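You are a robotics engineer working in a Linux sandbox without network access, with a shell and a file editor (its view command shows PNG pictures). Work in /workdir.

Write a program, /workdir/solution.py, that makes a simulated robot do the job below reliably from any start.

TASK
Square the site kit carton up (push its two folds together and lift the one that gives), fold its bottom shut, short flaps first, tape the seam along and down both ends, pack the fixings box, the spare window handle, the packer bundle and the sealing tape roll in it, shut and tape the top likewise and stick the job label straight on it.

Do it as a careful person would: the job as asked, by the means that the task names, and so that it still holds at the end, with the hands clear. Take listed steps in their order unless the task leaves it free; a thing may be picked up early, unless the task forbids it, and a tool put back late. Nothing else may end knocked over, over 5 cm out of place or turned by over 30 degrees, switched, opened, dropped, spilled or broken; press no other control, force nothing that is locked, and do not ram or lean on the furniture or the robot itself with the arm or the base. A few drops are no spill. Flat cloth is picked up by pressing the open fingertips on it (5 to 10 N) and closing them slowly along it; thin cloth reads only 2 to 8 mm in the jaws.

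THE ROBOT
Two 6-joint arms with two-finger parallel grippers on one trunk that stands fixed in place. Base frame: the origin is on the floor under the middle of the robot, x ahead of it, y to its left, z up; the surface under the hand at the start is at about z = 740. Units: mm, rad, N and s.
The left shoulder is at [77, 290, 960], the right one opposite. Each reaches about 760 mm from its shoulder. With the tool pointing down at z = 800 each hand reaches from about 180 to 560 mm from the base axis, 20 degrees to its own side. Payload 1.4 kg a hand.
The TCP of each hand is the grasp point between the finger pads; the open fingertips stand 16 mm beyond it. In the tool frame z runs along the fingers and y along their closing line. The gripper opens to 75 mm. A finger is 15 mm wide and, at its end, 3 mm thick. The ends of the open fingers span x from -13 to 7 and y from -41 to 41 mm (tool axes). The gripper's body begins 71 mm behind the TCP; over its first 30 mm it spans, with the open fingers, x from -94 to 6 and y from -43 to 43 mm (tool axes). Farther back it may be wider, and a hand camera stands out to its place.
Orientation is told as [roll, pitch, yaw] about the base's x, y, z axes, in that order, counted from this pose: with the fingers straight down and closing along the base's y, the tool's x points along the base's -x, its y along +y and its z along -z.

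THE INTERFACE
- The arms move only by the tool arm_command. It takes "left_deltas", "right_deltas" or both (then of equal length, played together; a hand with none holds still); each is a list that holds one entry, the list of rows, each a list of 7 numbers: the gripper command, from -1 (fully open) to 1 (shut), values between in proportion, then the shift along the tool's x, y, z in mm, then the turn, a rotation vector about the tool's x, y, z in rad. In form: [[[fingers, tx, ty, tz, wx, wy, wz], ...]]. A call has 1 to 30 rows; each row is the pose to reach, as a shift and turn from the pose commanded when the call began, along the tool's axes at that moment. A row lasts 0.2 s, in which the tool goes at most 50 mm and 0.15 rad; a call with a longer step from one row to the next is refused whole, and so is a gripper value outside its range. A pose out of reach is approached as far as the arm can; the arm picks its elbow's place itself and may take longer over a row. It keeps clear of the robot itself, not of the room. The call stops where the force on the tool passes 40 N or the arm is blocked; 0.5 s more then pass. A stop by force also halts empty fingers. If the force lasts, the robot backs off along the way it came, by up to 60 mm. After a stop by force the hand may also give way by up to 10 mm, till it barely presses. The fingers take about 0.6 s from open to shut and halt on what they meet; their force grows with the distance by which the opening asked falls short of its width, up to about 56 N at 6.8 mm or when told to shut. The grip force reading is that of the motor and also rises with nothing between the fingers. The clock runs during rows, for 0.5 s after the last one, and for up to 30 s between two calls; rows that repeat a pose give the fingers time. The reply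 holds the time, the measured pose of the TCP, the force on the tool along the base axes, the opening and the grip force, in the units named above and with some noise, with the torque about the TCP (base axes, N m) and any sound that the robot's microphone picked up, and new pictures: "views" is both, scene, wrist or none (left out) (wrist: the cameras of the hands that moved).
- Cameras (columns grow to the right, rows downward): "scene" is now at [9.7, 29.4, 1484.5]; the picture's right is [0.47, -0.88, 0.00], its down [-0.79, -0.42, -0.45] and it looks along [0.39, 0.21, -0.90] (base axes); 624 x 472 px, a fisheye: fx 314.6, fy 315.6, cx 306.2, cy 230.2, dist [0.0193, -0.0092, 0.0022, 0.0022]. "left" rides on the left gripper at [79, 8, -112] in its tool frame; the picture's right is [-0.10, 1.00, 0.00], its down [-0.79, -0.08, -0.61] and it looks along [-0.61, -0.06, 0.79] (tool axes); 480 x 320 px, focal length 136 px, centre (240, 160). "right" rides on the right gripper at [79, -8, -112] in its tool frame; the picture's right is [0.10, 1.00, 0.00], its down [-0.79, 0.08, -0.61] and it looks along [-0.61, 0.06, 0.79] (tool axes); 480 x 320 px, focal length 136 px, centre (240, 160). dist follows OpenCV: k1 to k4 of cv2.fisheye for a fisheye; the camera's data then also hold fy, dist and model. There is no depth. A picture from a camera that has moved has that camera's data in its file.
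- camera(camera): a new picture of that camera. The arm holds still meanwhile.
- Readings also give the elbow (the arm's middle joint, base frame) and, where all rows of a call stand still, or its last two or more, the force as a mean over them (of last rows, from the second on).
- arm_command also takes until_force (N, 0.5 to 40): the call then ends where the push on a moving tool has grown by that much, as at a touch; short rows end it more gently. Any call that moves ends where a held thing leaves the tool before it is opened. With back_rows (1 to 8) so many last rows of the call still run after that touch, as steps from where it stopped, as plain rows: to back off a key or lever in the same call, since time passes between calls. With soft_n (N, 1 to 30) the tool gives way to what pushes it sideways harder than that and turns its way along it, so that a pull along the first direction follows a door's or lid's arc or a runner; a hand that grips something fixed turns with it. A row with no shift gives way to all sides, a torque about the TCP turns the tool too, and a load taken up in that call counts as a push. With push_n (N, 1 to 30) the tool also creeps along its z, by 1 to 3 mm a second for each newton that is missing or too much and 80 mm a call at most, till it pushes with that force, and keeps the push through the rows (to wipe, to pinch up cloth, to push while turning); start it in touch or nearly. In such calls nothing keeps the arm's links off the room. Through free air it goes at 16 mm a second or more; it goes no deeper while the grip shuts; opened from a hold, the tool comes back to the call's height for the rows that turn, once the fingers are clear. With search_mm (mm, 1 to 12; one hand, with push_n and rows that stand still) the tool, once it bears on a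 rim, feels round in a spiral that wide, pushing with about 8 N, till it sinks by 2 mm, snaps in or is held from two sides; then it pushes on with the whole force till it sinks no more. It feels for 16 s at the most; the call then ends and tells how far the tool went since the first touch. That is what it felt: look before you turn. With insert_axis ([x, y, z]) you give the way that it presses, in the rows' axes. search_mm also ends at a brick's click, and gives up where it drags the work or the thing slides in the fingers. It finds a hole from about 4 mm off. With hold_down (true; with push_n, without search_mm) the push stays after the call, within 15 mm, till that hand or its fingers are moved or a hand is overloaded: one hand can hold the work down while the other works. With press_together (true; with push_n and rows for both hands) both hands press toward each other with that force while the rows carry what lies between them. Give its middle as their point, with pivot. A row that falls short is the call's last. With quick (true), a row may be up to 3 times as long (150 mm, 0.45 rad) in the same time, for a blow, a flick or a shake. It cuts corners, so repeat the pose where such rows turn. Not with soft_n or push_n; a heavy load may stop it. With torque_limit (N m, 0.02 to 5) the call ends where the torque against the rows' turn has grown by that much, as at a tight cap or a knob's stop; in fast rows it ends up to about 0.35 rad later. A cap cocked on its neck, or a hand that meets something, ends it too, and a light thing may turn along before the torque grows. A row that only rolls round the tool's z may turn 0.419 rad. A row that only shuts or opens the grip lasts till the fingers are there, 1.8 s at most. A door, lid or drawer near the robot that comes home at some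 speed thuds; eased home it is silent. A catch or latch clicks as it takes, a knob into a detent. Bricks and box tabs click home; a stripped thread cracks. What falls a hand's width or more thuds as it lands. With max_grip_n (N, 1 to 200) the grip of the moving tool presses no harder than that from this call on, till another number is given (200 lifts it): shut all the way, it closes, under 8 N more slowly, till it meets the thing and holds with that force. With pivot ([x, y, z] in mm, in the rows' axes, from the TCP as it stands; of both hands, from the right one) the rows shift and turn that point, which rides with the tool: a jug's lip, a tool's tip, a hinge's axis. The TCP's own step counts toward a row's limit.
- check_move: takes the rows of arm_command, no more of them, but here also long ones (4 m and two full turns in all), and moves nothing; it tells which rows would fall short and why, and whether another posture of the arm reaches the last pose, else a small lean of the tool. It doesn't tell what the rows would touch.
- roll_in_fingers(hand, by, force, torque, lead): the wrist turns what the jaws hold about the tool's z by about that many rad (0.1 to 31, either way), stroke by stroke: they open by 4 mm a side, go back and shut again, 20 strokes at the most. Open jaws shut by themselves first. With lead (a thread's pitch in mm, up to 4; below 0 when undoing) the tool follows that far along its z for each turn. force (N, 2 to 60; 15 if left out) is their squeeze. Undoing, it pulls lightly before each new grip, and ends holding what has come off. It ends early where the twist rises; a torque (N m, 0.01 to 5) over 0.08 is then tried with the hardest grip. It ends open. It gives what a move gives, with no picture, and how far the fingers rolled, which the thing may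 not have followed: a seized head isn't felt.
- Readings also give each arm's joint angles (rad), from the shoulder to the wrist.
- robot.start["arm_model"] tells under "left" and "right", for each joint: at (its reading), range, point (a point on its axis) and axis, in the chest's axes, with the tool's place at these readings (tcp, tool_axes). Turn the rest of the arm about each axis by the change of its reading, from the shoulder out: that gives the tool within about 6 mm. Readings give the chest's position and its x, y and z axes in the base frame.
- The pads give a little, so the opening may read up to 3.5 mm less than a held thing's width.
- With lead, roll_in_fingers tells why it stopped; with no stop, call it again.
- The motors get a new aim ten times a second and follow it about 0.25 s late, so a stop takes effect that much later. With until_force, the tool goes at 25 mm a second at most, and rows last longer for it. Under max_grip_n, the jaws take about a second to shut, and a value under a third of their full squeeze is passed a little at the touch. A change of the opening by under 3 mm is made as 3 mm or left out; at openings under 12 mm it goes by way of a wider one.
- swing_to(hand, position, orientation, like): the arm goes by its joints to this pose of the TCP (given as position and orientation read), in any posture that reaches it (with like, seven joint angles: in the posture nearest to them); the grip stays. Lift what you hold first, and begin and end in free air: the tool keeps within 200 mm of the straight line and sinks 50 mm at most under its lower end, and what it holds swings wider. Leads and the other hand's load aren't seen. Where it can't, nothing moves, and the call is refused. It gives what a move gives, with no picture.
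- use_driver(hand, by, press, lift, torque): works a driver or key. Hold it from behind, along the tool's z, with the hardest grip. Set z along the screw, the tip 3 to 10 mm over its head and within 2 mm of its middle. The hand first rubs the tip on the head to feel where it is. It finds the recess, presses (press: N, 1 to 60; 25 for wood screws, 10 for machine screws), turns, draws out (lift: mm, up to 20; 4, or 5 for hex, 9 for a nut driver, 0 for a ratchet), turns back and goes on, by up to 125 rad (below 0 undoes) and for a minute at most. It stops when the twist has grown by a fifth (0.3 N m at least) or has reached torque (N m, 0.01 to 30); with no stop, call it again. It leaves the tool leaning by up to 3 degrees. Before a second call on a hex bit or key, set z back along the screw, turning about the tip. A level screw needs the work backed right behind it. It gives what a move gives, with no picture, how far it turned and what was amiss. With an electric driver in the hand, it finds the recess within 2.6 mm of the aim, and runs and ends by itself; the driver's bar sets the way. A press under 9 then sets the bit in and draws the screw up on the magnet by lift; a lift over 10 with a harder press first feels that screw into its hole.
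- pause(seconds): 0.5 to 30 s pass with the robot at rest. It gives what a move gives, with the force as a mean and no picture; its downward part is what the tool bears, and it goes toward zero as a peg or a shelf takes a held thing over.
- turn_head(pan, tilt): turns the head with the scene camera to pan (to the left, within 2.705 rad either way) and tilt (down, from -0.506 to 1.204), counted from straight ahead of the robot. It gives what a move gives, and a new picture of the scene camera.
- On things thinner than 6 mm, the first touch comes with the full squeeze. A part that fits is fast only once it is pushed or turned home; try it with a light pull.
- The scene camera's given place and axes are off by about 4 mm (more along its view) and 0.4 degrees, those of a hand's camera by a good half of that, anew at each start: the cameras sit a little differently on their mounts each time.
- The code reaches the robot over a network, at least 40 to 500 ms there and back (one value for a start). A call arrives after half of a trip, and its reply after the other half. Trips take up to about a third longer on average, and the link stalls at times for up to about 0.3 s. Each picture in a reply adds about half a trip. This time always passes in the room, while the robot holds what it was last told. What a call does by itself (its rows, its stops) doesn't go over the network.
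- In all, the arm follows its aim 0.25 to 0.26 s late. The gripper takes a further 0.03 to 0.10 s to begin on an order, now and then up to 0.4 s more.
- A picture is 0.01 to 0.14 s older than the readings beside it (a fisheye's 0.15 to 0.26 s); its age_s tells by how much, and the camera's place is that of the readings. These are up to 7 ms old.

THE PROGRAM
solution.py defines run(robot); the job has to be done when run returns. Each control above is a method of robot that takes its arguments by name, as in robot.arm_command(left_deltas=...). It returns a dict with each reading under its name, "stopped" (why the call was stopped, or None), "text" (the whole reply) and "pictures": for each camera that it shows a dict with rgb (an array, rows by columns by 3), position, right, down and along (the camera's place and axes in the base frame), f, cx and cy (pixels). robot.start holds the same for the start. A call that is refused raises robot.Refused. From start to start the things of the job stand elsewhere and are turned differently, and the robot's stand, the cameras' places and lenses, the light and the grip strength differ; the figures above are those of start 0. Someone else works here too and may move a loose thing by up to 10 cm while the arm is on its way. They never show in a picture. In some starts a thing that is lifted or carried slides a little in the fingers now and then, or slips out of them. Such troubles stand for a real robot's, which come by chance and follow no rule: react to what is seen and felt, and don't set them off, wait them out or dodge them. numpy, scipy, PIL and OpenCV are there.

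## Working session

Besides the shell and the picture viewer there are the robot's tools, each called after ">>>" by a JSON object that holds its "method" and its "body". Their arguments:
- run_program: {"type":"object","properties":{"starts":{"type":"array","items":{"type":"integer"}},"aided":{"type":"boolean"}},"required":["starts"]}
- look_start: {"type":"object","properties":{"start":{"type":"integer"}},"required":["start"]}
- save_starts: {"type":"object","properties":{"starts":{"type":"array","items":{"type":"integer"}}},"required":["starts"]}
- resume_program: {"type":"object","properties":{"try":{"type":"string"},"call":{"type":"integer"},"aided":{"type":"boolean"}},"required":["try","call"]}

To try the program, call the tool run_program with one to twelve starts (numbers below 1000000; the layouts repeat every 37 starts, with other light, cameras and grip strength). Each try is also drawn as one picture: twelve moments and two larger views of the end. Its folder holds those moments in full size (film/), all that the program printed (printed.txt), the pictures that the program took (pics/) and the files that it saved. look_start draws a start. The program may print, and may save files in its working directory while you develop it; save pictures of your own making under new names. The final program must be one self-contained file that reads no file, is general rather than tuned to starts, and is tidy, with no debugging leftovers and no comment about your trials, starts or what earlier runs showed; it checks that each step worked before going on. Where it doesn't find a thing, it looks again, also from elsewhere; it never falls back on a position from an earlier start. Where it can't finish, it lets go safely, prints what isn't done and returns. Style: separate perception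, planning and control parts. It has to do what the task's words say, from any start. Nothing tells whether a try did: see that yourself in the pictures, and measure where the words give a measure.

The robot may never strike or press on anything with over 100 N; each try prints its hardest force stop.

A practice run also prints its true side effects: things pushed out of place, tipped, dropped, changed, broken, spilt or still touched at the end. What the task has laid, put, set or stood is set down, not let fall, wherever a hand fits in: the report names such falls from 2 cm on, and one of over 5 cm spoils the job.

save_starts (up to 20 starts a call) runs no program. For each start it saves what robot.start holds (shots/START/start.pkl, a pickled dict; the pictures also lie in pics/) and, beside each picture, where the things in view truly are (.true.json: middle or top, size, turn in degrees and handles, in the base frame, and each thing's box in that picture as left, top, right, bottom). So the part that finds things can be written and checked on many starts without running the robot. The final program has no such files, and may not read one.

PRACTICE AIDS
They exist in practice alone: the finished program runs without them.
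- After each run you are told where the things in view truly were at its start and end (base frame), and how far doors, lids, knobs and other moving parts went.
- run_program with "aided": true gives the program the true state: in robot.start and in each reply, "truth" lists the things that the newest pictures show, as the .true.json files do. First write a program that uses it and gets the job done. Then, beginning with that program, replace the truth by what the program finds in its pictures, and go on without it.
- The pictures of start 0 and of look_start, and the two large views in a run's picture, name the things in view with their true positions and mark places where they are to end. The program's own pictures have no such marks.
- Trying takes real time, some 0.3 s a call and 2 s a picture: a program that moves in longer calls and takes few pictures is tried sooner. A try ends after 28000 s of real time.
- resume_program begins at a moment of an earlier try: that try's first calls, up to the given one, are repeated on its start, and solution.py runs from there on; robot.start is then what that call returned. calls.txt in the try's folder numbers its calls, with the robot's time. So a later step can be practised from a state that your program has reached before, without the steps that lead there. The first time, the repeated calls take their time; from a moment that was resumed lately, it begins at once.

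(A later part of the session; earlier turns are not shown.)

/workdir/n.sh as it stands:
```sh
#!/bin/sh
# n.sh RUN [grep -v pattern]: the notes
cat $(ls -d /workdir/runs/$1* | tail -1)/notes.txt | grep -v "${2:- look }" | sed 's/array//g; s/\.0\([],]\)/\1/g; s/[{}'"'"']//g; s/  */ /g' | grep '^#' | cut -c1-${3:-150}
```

```bash
cd /workdir; ls; wc -l prog/*; ls runs | tail -15; df -h . | tail -1
```

```text
__pycache__
build.sh
dry.py
exp.py
exp_gunpick.py
exp_sq.py
exp_tape1.py
exp_tape2.py
exp_tape3.py
exp_turn.py
mk.sh
mont.py
n.sh
pics
prog
runs
sheet.py
shots
solution.py
src
start0
tmp
tools_mont.py
tools_tab.py
    36 prog/00_head.py
   158 prog/10_geometry.py
   156 prog/20_arm.py
   169 prog/30_things.py
   433 prog/40_camera.py
   363 prog/45_moves.py
   630 prog/50_plan.py
   263 prog/60_control.py
   364 prog/65_skills.py
   491 prog/70_job.py
    64 prog/90_dev.py
    33 prog/95_exp.py
  3160 total
084_start442
085_start411
086_start415
087_start445
087_start449
087_start452
087_start453
087_start456
087_start458
087_start463
087_start464
087_start470
087_start471
087_start473
087_start480
/dev/vda        252G   13G   69G  16% /
```

```bash
cd /workdir; cat prog/70_job.py
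```

```text
# --------------------------------------------------------------------------------------
# The job
# --------------------------------------------------------------------------------------

Held = namedtuple("Held", "thing grasp")  # the thing as it lay before it was picked up


class Workshop:
    """Keeps track of the things, and handles them: it looks, plans, moves and checks."""

    def __init__(self, robot):
        self.arms = Arms(robot)
        self.eyes = Eyes(robot, self.arms)
        self.skills = Skills(self.arms)
        self.bench = None
        self.things = {}  # what lies or stands on the bench, by name
        self.held = {}  # by hand
        self.maybe = []  # what else the carton may have become
        self.lost = []  # things that have slipped or been moved, and are yet to be found
        self.doubted = None  # what last seemed moved; if a clear view finds it unmoved, that counts
        self.homes = {}  # where each thing was first picked up, by name
        self.packed = []

    @property
    def plan(self):
        return Planner(self.bench, self.things)

    def others(self, *names):
        return [thing for name, thing in self.things.items() if name not in names]

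    def boxes(self, *names):
        return boxes_of(self.others(*names)) + bench_top()

    def seek(self, expected, picture, anywhere=False):
        """Finds a thing: as it should be, near there, in other shapes, anywhere on the bench, and
        with the head turned. The farther it has to go, the less it asks of the fit."""
        def tries():
            if not anywhere:
                yield 0.78, find(picture, expected, others, 0)
                yield 0.76, find(picture, shapes, others, 130, kind in GRIPS)
            for pan, enough in ((None, 0.62), (0.3, 0.5), (-0.6, 0.5)):
                yield enough, find(self.eyes.head(pan) if pan else picture, middle, others, 660, True)

        kind, best = expected[0].kind, Choice(0.0, None)
        shapes = expected if anywhere else expected + reshaped(expected[-1])
        others = self.others(kind.name)
        middle = [thing.moved(thing.spot._replace(x=self.bench.spot.x - 80, y=self.bench.spot.y))
                  for thing in shapes]
        for enough, found in tries():
            best = max(best, found, key=lambda choice: choice.merit)
            if best.merit >= enough - 0.15 * (kind in GRIPS):
                break
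        return best.option_or(f"the {kind.name} is not seen")

    def survey(self):
        for hand in SIDE:
            self.arms.swing(hand, resting(hand))
        self.bench = self.eyes.find_bench()
        picture = self.eyes.head()
        back = Thing(LEAFLET, self.bench.spot._replace(x=self.bench.spot.x + BENCH_DEPTH / 3))
        self.things[LEAFLET.name] = search(picture, back, [], 250, LEAFLET.yaws)[0]
        for kind in (LYING, GUN, FEEDER, *CONTENTS):
            unplaced = Thing(kind, self.bench.spot, (2.0,) if kind is LYING else ())
            self.things[kind.name] = self.seek([unplaced], picture, anywhere=True)
        if slots_favour(picture, self.things["carton"]) < 0:
            self.things["carton"] = turned_round(self.things["carton"])

    def calibrate(self):
        for hand in SIDE:
            sightings = []
            for pose in viewpoints(hand):
                self.arms.travel(hand, pose, self.boxes())
                sightings.append(self.eyes.sighting(hand))
            self.arms.rest(self.boxes())
            calibration, fit = fit_hand(hand, sightings, [self.bench, *self.others()])
            note('cal',hand,fit.support,fit.points,fit.values[:6]*1000,fit.values[6:9])
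            expect(fit.support > 0.4, f"the {hand} hand's pictures do not agree with the head's")
            self.arms.calibration[hand] = calibration

    def look(self, name="carton"):
        """Finds one thing for sure and the others as far as they show, with the arms out of sight."""
        self.arms.rest(self.boxes())
        picture = self.eyes.head()
        expected = [self.things["carton"], *self.maybe]
        carton = self.seek(expected, picture)
        if carton.kind is LYING and (is_flat(carton) or is_square(carton)) and all(
                abs(wrap(carton.spot.yaw - thing.spot.yaw)) > 90 for thing in expected):
            carton = turned_round(carton)
        self.things["carton"], self.maybe = carton, []
        while self.lost:
            self.find_again(self.lost[-1], picture)
            self.lost.pop()
        for thing in self.others("carton", LEAFLET.name):
            others = self.others(thing.kind.name)
            found, fit = refine([picture], thing, others)
            if thing.kind.name == name:
                found = self.seek([thing], picture)
            elif fit.points < 30 or fit.support < 0.6:
                found = fit.points >= 30 and find(picture, [thing], others, 130, True).option
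            self.things[thing.kind.name] = found or thing
        note('look',[(n[:4],np.array(t.spot).round().tolist()) for n,t in self.things.items()])
        return self.things[name]

    def find_again(self, thing, picture):
        """A thing that was lost over the open carton and doesn't lie beside it is in it."""
        carton = self.things["carton"]
        if carton.kind is UPRIGHT and thing.kind in CONTENTS and gap_on_bench(*(
                each.boxes()[0] for each in (carton, thing))) < 0:
            beside = find(picture, [thing], self.others(thing.kind.name), 220, True)
            if beside.merit < 0.65:
                self.packed.append(thing.kind)
                return
        self.things[thing.kind.name] = self.seek([thing], picture)

    def confirm(self, thing, hand=None):
        """Checks that a thing has not been moved while the hands came. With a hand's camera,
        it gives the thing as that hand has to meet it."""
        others = self.others(thing.kind.name)
        if hand:
            found, fit = refine([self.eyes.wrist(hand)], thing, others)
            note('confirm',thing.kind.name,hand,np.array(found.spot)-thing.spot,fit.support,fit.points)
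            if fits(fit) and apart(found.spot, thing.spot) < 18:
                return found
        cleared = self.doubted and self.doubted.kind is thing.kind and near(self.doubted.spot, thing.spot, 3, 2)
        if not cleared and (has_moved(self.eyes.head(), thing, others)
                            or hand and fit.support < 0.3 and fit.points > 30):
            self.doubted = thing
            if thing.kind.name != "carton":
                self.lost.append(thing)
            raise Trouble(f"the {thing.kind.name} has been moved")
        return thing

    def track(self, carton, leeway=0.0):
        """Where the carton is that the hands hold shut, if it is seen to have slid by over a leeway."""
        picture, shut = self.eyes.head(), [carton._replace(angles=SHUT)]
        found = first_good((find(picture, shut, self.others("carton"), radius) for radius in (0, 50)), 0.7)
        if found.merit > 0.7 and not near(found.option.spot, carton.spot, leeway, leeway / 3):
            note('slid',np.array(found.option.spot)-carton.spot)
            self.things["carton"] = carton = carton.moved(found.option.spot)
        return carton

    def approach(self, aims, opening=0.0):
        self.arms.fingers(**dict.fromkeys(aims, opening))
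        for hand, aim in aims.items():
            self.arms.travel(hand, aim.pose, self.boxes())

    def take(self, hand, thing, grasp):
        self.approach({hand: Aim(above(compose(thing.frame, grasp), HOVER))}, jaws_for(thing.kind, grasp))
        seen = self.confirm(thing, hand)
        self.homes.setdefault(thing.kind.name, thing.spot)
        self.skills.grip(hand, seen, grasp)
        return seen

    def pick(self, hand, thing, grasp):
        self.held[hand] = Held(self.take(hand, thing, grasp), grasp)
        del self.things[thing.kind.name]
        self.skills.lift(hand, HOVER)
        expect(self.skills.holds(hand), f"the {thing.kind.name} has slipped")

    def put(self, hand, target):
        thing, grasp = self.held[hand]
        pose = compose(target, grasp)
        self.arms.travel(hand, above(pose, 45), self.boxes())
        self.skills.set_down(hand, pose, 45)
        self.things[thing.kind.name] = thing.moved(spot_of(target))
        del self.held[hand]

    def move_thing(self, way):
        """Carries out a drag or a transfer."""
        name = way.thing.kind.name
        if isinstance(way, Drag):
            self.approach({press.hand: pressing_on(press, way.thing.spot, 40) for press in way.presses})
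            self.confirm(way.thing)
            self.things[name] = way.thing.moved(way.spot)
            self.maybe = [way.thing] if name == "carton" else []
            self.skills.drag(way)
        elif is_slid(way.thing.kind, way.grasp):
            gun = self.take(way.hand, way.thing, way.grasp)
            self.things[name] = gun.moved(spot_of(way.target))
            self.skills.slide(way.hand, gun, way.grasp, spot_of(way.target))
        else:
            self.pick(way.hand, way.thing, way.grasp)
            self.put(way.hand, way.target)

    def shift(self, choice):
        hold, landed = choice.option_or("no hold is found for the carton")
        note('shift',choice.merit,np.array(landed.spot),hold[-2:])
        carton = self.things["carton"]
        if isinstance(hold, FlapHold):
            self.approach({"left": by_the_flap(hold, 0, 55)}, 44.0)
        else:
            self.approach({hand: beside(hand, hold) for hand in SIDE})
        self.confirm(carton)
        self.things["carton"], self.maybe = landed, [carton]
        if isinstance(hold, FlapHold):
            self.skills.move_by_the_flap(hold)
        else:
            self.skills.shift(hold)

    def bring(self, spot_for):
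        """Carries the standing carton until it is where a planner's method wants it.
        After a near miss it aims off by as much."""
        aimed = None
        for _ in range(5):
            carton = self.look()
            spot = spot_for(self.plan, carton)
            if spot == carton.spot:
                return carton
            if aimed and near(carton.spot, aimed, 20, 7) and near(carton.spot, spot, 20, 7):
                spot = Spot(*np.add(spot, aimed) - carton.spot)
            self.shift(self.plan.carry(carton, spot))
            aimed = self.things["carton"].spot
        raise Trouble("the carton does not get to its place")

    def withdraw(self):
        """Stops pushing, puts back what the hands hold, and takes them clear of wherever the carton may be."""
        self.arms.relax()
        if self.held:
            self.arms.wait(2.5)  # jaws that have lost a thing take a while to shut
        boxes = boxes_of(self.others() + self.maybe)
        for hand in list(self.held):
            if not self.skills.holds(hand):
                thing, grasp = self.held.pop(hand)
                self.arms.load[hand] = NOTHING
                self.lost.append(thing.moved(spot_of(compose(self.arms.pose(hand), seen_from(grasp, BASE)))))
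        for hand in SIDE:
            if hand not in self.held and 1 < self.arms.opening(hand) and self.arms.asked[hand] == 0:
                self.arms.fingers(**{hand: min(self.arms.opening(hand) + 20, WIDE_OPEN)})
                self.arms.load[hand] = NOTHING
            if gap_to_boxes(self.arms.balls(hand), boxes) < 12:
                self.arms.back_off(hand)
        for hand in sorted(SIDE, key=self.held.__contains__):
            if hand in self.held:
                self.put(hand, self.held[hand].thing.frame)
            self.arms.rest(self.boxes() + boxes_of(self.maybe), [hand])


class Job(Workshop):
    """The steps of the job. Each starts from what it sees, so that it can be tried again."""

    def __init__(self, robot):
        super().__init__(robot)
        self.pinch = None  # how the label is held

    def prepare(self):
        self.survey()
        self.calibrate()

    def make_room(self):
        for _ in range(10):
            self.look()
            way = self.plan.clearing()
            if way is None:
                return
            self.move_thing(way)

    def square(self):
        for _ in range(7):
            lying = self.look()
            spot = self.plan.squaring_spot(lying) if lying.kind is LYING else lying.spot
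            if spot != lying.spot:
                self.move_thing(self.plan.drag(lying, spot).option_or("the carton can't be dragged"))
            elif is_square(lying):
                return lying
            else:
                self.approach({hand: before_fold(hand, lying) for hand in SIDE})
                self.confirm(lying)
                self.things["carton"], self.maybe = lying._replace(angles=(90.0,)), [lying]
                self.skills.open_up(lying)
        raise Trouble("the carton does not stay square")

    def turn_bottom_up(self):
        for _ in range(4):
            carton = self.square()
            if carton.kind is UPSIDE_DOWN:
                return
            self.shift(self.plan.stand_up(carton))
        raise Trouble("the carton does not stand up")

    def turn_upright(self):
        for _ in range(7):
            carton = self.look()
            if carton.kind is UPRIGHT:
                return
            self.shift(self.plan.tip_upright(carton) if carton.kind is ON_END else self.plan.tip_on_end(carton))
        raise Trouble("the carton does not turn over")

    def fold_short_flaps(self):
        carton = self.bring(Planner.folding_spot)
        self.approach({hand: on_short_flap(hand, carton, 0, gap=22) for hand in SIDE})
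        carton = self.confirm(carton)
        self.maybe = [carton._replace(angles=(85.0, 85.0, *carton.angles[2:]))]
        angles = np.linspace(0, OVERBEND[carton.kind], 13)
        expect(self.skills.bend_flaps(on_short_flap, carton, angles, 30), "the short flaps do not go down")
        self.things["carton"] = self.maybe.pop()

    def crease(self, carton, side):
        def start():
            return carton.angles[2 if side > 0 else 3]

        crease = self.plan.crease(carton, side).option_or("a long flap is out of reach")
        self.approach({crease.hand: creasing(crease, carton, start(), 55)}, 44.0)
        carton = self.confirm(carton)
        rests = (CREASE_REST, carton.angles[3]) if side > 0 else (carton.angles[2], CREASE_REST)
        self.things["carton"] = carton._replace(angles=(*carton.angles[:2], *rests))
        self.skills.crease(crease, carton, start())

    def fold_long_flaps(self):
        if min(self.look().angles[:2]) < 70:
            self.fold_short_flaps()
        carton = self.bring(Planner.taping_spot)
        for side in uncreased(carton):
            self.crease(carton, side)
            carton = self.look()
        start = min(carton.angles[2:])
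        self.approach({hand: on_long_flap(hand, carton, start, gap=25) for hand in SIDE})
        carton = self.confirm(carton)
        if not self.skills.bend_flaps(on_long_flap, carton, np.linspace(start, 90, 7), 10):
            self.things["carton"] = carton._replace(angles=(60.0, 60.0, *carton.angles[2:]))
            raise Trouble("the long flaps do not go down")
        self.things["carton"] = carton._replace(angles=(88.0, 88.0, LONG_FLAP_REST, LONG_FLAP_REST))

    def lay_gun_to_hand(self):
        for enough in (0.8, 0.5, 0.5, 0.2):
            gun = self.look(GUN.name)
            if self.plan.to_hand(gun) > enough:
                return gun
            self.move_thing(self.plan.gun_to_hand().option_or("the tape gun is out of reach"))
        raise Trouble("the tape gun can't be laid to hand")

    def taped(self):
        carton = self.look()
        seam, end = tape_share(self.eyes.head(), carton)
        note('taped',seam,end,np.array(carton.angles))
        return min(carton.angles) > 75 and seam > 0.8 and end > 0.5

    def tape(self):
        if not self.taped():
            self.run_the_gun_over()
            self.withdraw()
            expect(self.taped(), "the tape does not lie along the seam and down the end")

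    def run_the_gun_over(self):
        self.lay_gun_to_hand()
        carton = self.bring(Planner.taping_spot)
        self.pick("right", self.things[GUN.name], TAPING_GRASP)
        self.approach({"left": astride_seam(carton, 70)}, WIDE_OPEN)
        carton = self.confirm(carton)
        expect(self.skills.hold_shut(carton, astride_seam) < 20, "the flaps do not stay down")
        carton = self.track(carton)
        taping = Taping(self.arms, carton)
        taping.find_carton(self.boxes())
        taping.up_the_far_end()
        taping.over_the_far_edge()
        self.skills.follow({"left": [astride_seam(carton, 0), astride_seam(carton, 35)]})
        self.arms.fingers(left=0.0)
        self.skills.follow({"left": [beside_seam(carton, 45)]}, 12)
        self.skills.hold_shut(carton, beside_seam)
        taping.carton = carton = self.track(carton, 8)
        taping.down_the_near_end(taping.along_the_seam())
        self.things["carton"], self.maybe = carton._replace(angles=SHUT), [carton]
        expect(taping.cut(), "the tape is not cut")
        self.skills.follow({"left": [beside_seam(carton), beside_seam(carton, 50)]})
        self.arms.rest(self.boxes(), ["left"])

    def pack(self, kind):
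        for _ in range(4):
            carton = self.look() if self.packed else self.bring(Planner.packing_spot)
            if kind in self.packed:
                return
            self.look(kind.name)
            way = self.plan.packing(kind)
            if way.target.p[2] == TABLE:
                self.move_thing(way)
                continue
            self.pick(way.hand, way.thing, way.grasp)
            height = OVER_FLAPS - way.target.p[2]
            self.arms.travel(way.hand, above(compose(way.target, way.grasp), height), self.boxes())
            frame, berth = self.confirm(carton).frame, seen_from(carton.frame, way.target)
            self.skills.set_down(way.hand, compose(compose(frame, berth), way.grasp), height,
                                 BERTHS[kind].aside * frame.R[:, 1])
            del self.held[way.hand]
            self.packed.append(kind)
            return
        raise Trouble(f"the {kind.name} can't be brought into reach")

    def put_gun_back(self):
        for leeway in (28, 34, 38, 42):
            gun = self.look(GUN.name)
            if near(gun.spot, self.homes[GUN.name], leeway, 0.58 * leeway):
                return
            self.move_thing(self.plan.gun_home(self.homes[GUN.name]).option_or("the tape gun's place is out of reach"))
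        raise Trouble("the tape gun is not back in its place")

    def take_label(self):
        carton = self.bring(Planner.labelling_spot)
        pinch = self.plan.labelling(carton).option_or("the label is out of reach")
        feeder = self.look(FEEDER.name)
        self.approach({pinch.hand: pinching(pinch, label_frame(feeder), *LABEL_PEEL[0], back=50)}, 32.0)
        frame = label_frame(self.confirm(feeder))
        self.skills.peel_label(pinch, frame)
        self.approach({pinch.hand: pinching(pinch, compose(rim(carton), pinch.place), *LABEL_LAY[0])})
        left_behind = find_label(self.eyes.head(), frame)[1]
        note('feeder',left_behind.support,left_behind.points)
        expect(left_behind.points < 20 or left_behind.support < 0.6, "the label has stayed on its feeder")
        self.pinch = pinch

    def lay_label(self):
        """The other hand presses the label's far part on before the fingers let its end go."""
        pinch, carton = self.pinch, self.things["carton"]
        if self.arms.asked[pinch.hand] > 0:
            return
        if self.arms.at_rest(pinch.hand):
            carton = self.look()
            self.approach({pinch.hand: pinching(pinch, compose(rim(carton), pinch.place), *LABEL_LAY[0])})
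        target, other = compose(rim(self.confirm(carton)), pinch.place), OTHER[pinch.hand]
        for way in LABEL_LAY:
            self.arms.settle(pinch.hand, pinching(pinch, target, *way), 2, step=4)
        self.approach({other: on_label(other, carton, target, 35, 50)})
        self.skills.press_label(other, carton, target, 35)
        self.skills.let_label_go(pinch, target)
        self.skills.follow({other: [on_label(other, carton, target, 35, 50)]})

    def label_on(self, carton):
        target = compose(rim(carton), self.pinch.place)
        label, fit = find_label(self.eyes.head(), target)
        note('label',np.array(label.spot)-spot_of(target),fit.support,fit.points)
        expect(fits(fit), "the label is not seen on the carton")
        return pose_of(label.spot, target.p[2])

    def press_label_on(self):
        carton, hand = self.look(), OTHER[self.pinch.hand]
        label = self.label_on(carton)
        self.approach({hand: on_label(hand, carton, label, 48, 50)})
        for x in range(48, -49, -16):
            self.skills.press_label(hand, carton, label, x)
            self.skills.follow({hand: [on_label(hand, carton, label, x, 22)]})
        carton = self.look()
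        skew = wrap(spot_of(self.label_on(carton)).yaw - carton.spot.yaw, 180)
        if abs(skew) > 6:
            print(f"The label has stuck {abs(skew):.0f} degrees askew.")

    def steps(self):
        shutting = (("fold the {} short flaps", self.fold_short_flaps),
                    ("fold the {} long flaps", self.fold_long_flaps), ("tape the {}", self.tape))
        return [("find the things", self.prepare),
                ("make room", self.make_room),
                ("square the carton up", self.square),
                ("turn its bottom up", self.turn_bottom_up),
                *((what.format("bottom"), step) for what, step in shutting),
                ("turn it upright", self.turn_upright),
                *(("pack the " + kind.name, functools.partial(self.pack, kind)) for kind in CONTENTS),
                *((what.format("top"), step) for what, step in shutting),
                ("take the label", self.take_label),
                ("lay it on the carton", self.lay_label),
                ("press it on", self.press_label_on),
                ("put the tape gun back", self.put_gun_back)]

    def attempt(self, step, patience=4):
        """Runs a step, and after a trouble takes the hands clear and runs it again. What has only
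        slipped is picked up again more often."""
        troubles = []
        while True:
            try:
                if troubles:
                    self.withdraw()
                return step()
            except (Trouble, self.arms.robot.Refused) as trouble:
                say('TROUBLE',trouble)
                troubles.append(0.4 if re.search("left the tool|has slipped", str(trouble)) else 1.0)
                if sum(troubles) > patience:
                    raise Trouble(str(trouble)) from None

    def leave(self):
        """Leaves an unfinished job as tidy as it can be left."""
        for step in (self.withdraw, self.put_gun_back) if GUN.name in self.homes else (self.withdraw,):
            with contextlib.suppress(Trouble):
                self.attempt(step, 1)


def run(robot):
    job = Job(robot)
    steps = job.steps()
    for n, (_, step) in enumerate(steps):
        try:
            job.attempt(step)
        except Trouble as trouble:
            job.leave()
            print(f"Stopped because {trouble}. Not done:", "; ".join(name for name, _ in steps[n:]))
            return
    print("The carton is packed, taped and labelled.")
```

```bash
cd /workdir; ./n.sh 087_start453 find 200 | awk -F'[# ]' '$2>=40 && $2<=150' | head -50; cat tmp/v.py; cat tmp/h3.py
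```

```text
#42 confirm fixings box left [ 1.5 -0.4 -0.3] 1.00 84
#49 grip fixings box 49.40 [-0.3 0. -1.8]
#58 set 49.40 [-1. -0.3 -0.3]
#62 look [(leaf, [824, -181, 6]), (cart, [544, -176, -129]), (tape, [529, -556, -12]), (labe, [559, 103, -7]), (wind, [607, -20, -2]), (pack, [318, 181, -107]), (seal, [406, 261, -0]), (fixi, [336, 38
#66 confirm window handle left [-6.9 -1.1 -0.1] 0.49 72
#67 confirm window handle [ 1. -0.1 0.3] [] 1.00 33
#75 grip window handle 15.40 [ 3.5 -1.2 0.5]
#85 set 15.40 [-8.3 0.3 0.9]
#89 look [(leaf, [824, -181, 6]), (cart, [544, -176, -129]), (tape, [529, -556, -12]), (labe, [559, 103, -7]), (pack, [318, 181, -107]), (seal, [406, 261, -0]), (fixi, [336, 386, 9]), (wind, [532, 400
#93 confirm packer bundle left [ 0.9 0.5 -0.1] 0.82 67
#100 grip packer bundle 28.30 [-0.8 1. -1.6]
#108 set 28.30 [ 0.3 -0.5 2.7]
#112 look [(leaf, [824, -181, 6]), (cart, [544, -176, -129]), (tape, [529, -556, -12]), (labe, [559, 103, -7]), (seal, [406, 261, -0]), (fixi, [336, 386, 9]), (wind, [532, 400, 6]), (pack, [321, 314, 
#112 == 1 make room cpu 4.22 clock 246.50
#113 look [(leaf, [824, -181, 6]), (cart, [544, -176, -129]), (tape, [529, -556, -12]), (labe, [559, 103, -7]), (seal, [406, 261, -0]), (fixi, [336, 386, 9]), (wind, [532, 400, 6]), (pack, [320, 314, 
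#119 confirm carton [-0.5 0.2 -0.2] [2.] 1.00 98
#120 follow left: [-0, -2, 8], right: [3, -1, 5]
#121 follow left: [-7, 3, -1], right: [-3, 1, 3]
#122 follow left: [15, 5, 1], right: [9, 1, 3]
#123 follow left: [3, 1, 1], right: [9, 1, 4]
#124 follow left: [-0, 0, 1], right: [5, 1, 4]
#125 follow left: [3, 2, 0], right: [6, 1, 3]
#126 follow left: [-3, 5, -11], right: [-5, 1, -11]
#131 look [(leaf, [824, -181, 6]), (cart, [427, -169, -90]), (tape, [529, -556, -12]), (labe, [559, 103, -7]), (seal, [406, 261, -0]), (fixi, [336, 386, 9]), (wind, [532, 400, 6]), (pack, [320, 314, 1
#135 confirm carton [ 0.2 0.2 -0.1] [2.1] 1.00 163
#136 follow left: [-7, 9, -3], right: [-3, -5, 0]
#137 follow left: [-3, 8, 1], right: [-2, -8, -2]
#137 folds left: ([-107.5, -2.9, -0.5]), right: ([257.9, -1.8, 0.4])
#138 follow left: [-1, -3, 2], right: [1, 4, 1]
#139 follow left: [1, 9, -2], right: [6, -7, 1]
#139 span 330.70
#139 span 330.70
#140 follow left: [1, 10, -1], right: [-5, 5, -5]
#142 follow left: [-3, -0, -10], right: [-8, -12, -2]
#144 follow right: [-2, 3, -8]
#147 look [(leaf, [824, -181, 6]), (cart, [417, -128, -88]), (tape, [529, -556, -12]), (labe, [620, 95, 173]), (seal, [406, 261, -0]), (fixi, [336, 386, 9]), (wind, [532, 400, 6]), (pack, [320, 314, 1
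#147 == 2 square the carton up cpu 3.56 clock 373.70
#148 look [(leaf, [824, -181, 6]), (cart, [418, -130, -88]), (tape, [529, -556, -12]), (labe, [620, 95, 173]), (seal, [406, 261, -0]), (fixi, [336, 386, 9]), (wind, [532, 400, 6]), (pack, [320, 314, 1
#148 shift 1.58 [405 -20 -90] (24, False)
exec(open('/workdir/tmp/h3.py').read())
# v.py RUN sel [cols scale crop]
r=sys.argv[1]; P=PICS(r); sel=eval('P[%s]'%sys.argv[2]) if ':' in sys.argv[2] else [e for e in P if str(e['n']) in sys.argv[2].split(',')]
cols=int(sys.argv[3]) if len(sys.argv)>3 else 4; S=float(sys.argv[4]) if len(sys.argv)>4 else 1.2
x0,y0,x1,y1=map(int,(sys.argv[5] if len(sys.argv)>5 else '170,90,450,330').split(','))
ims=[]
for e in sel:
    T=TT(e); c=T.get('site kit carton')
    print(e['n'],e['cam'][0],c and (c['centre'],c['yaw'],c.get('tilt')),' '.join('%s=%s'%(''.join(w[0] for w in k.split()),t['now']) for k,t in T.items() if 'now' in t))
    im=e['rgb'][y0:y1,x0:x1] if e['cam']=='scene' else cv2.resize(e['rgb'],(x1-x0,(x1-x0)*2//3),interpolation=cv2.INTER_AREA)
    ims.append(text(cv2.resize(np.ascontiguousarray(im),None,fx=S,fy=S,interpolation=cv2.INTER_CUBIC),str(e['n'])))
save(ims,cols)
exec(open('/workdir/tmp/h2.py').read())
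_s=open('/workdir/prog/90_dev.py').read(); exec(_s[:_s.index('class Spy')])
def note(*a): pass
say=print
def RUN(r): return sorted(glob.glob('/workdir/runs/%s*'%r))[-1]
class Lazy(dict):
    def __missing__(s,k): return cv2.imdecode(s['png'],1) if k=='rgb' else None
def PICS(r):
    import os
    if not os.path.exists(RUN(r)+'/pics.bin'): return LOG(r)['pics']
    o=[]; f=open(RUN(r)+'/pics.bin','rb')
    while f.peek(1): o.append(Lazy(pickle.load(f)))
    return o
def P3(e):
    p=Picture(e['rgb'],fancy(e['camera']),e['balls'],e['tint'],fancy(e['bench'])); return p
def TT(e): return {t['name'].replace('site kit carton ',''):t for t in e['truth'] or []}
def CK(r,k): return fancy(pickle.load(open(RUN(r)+'/ck_%d.pkl'%k,'rb')))
```

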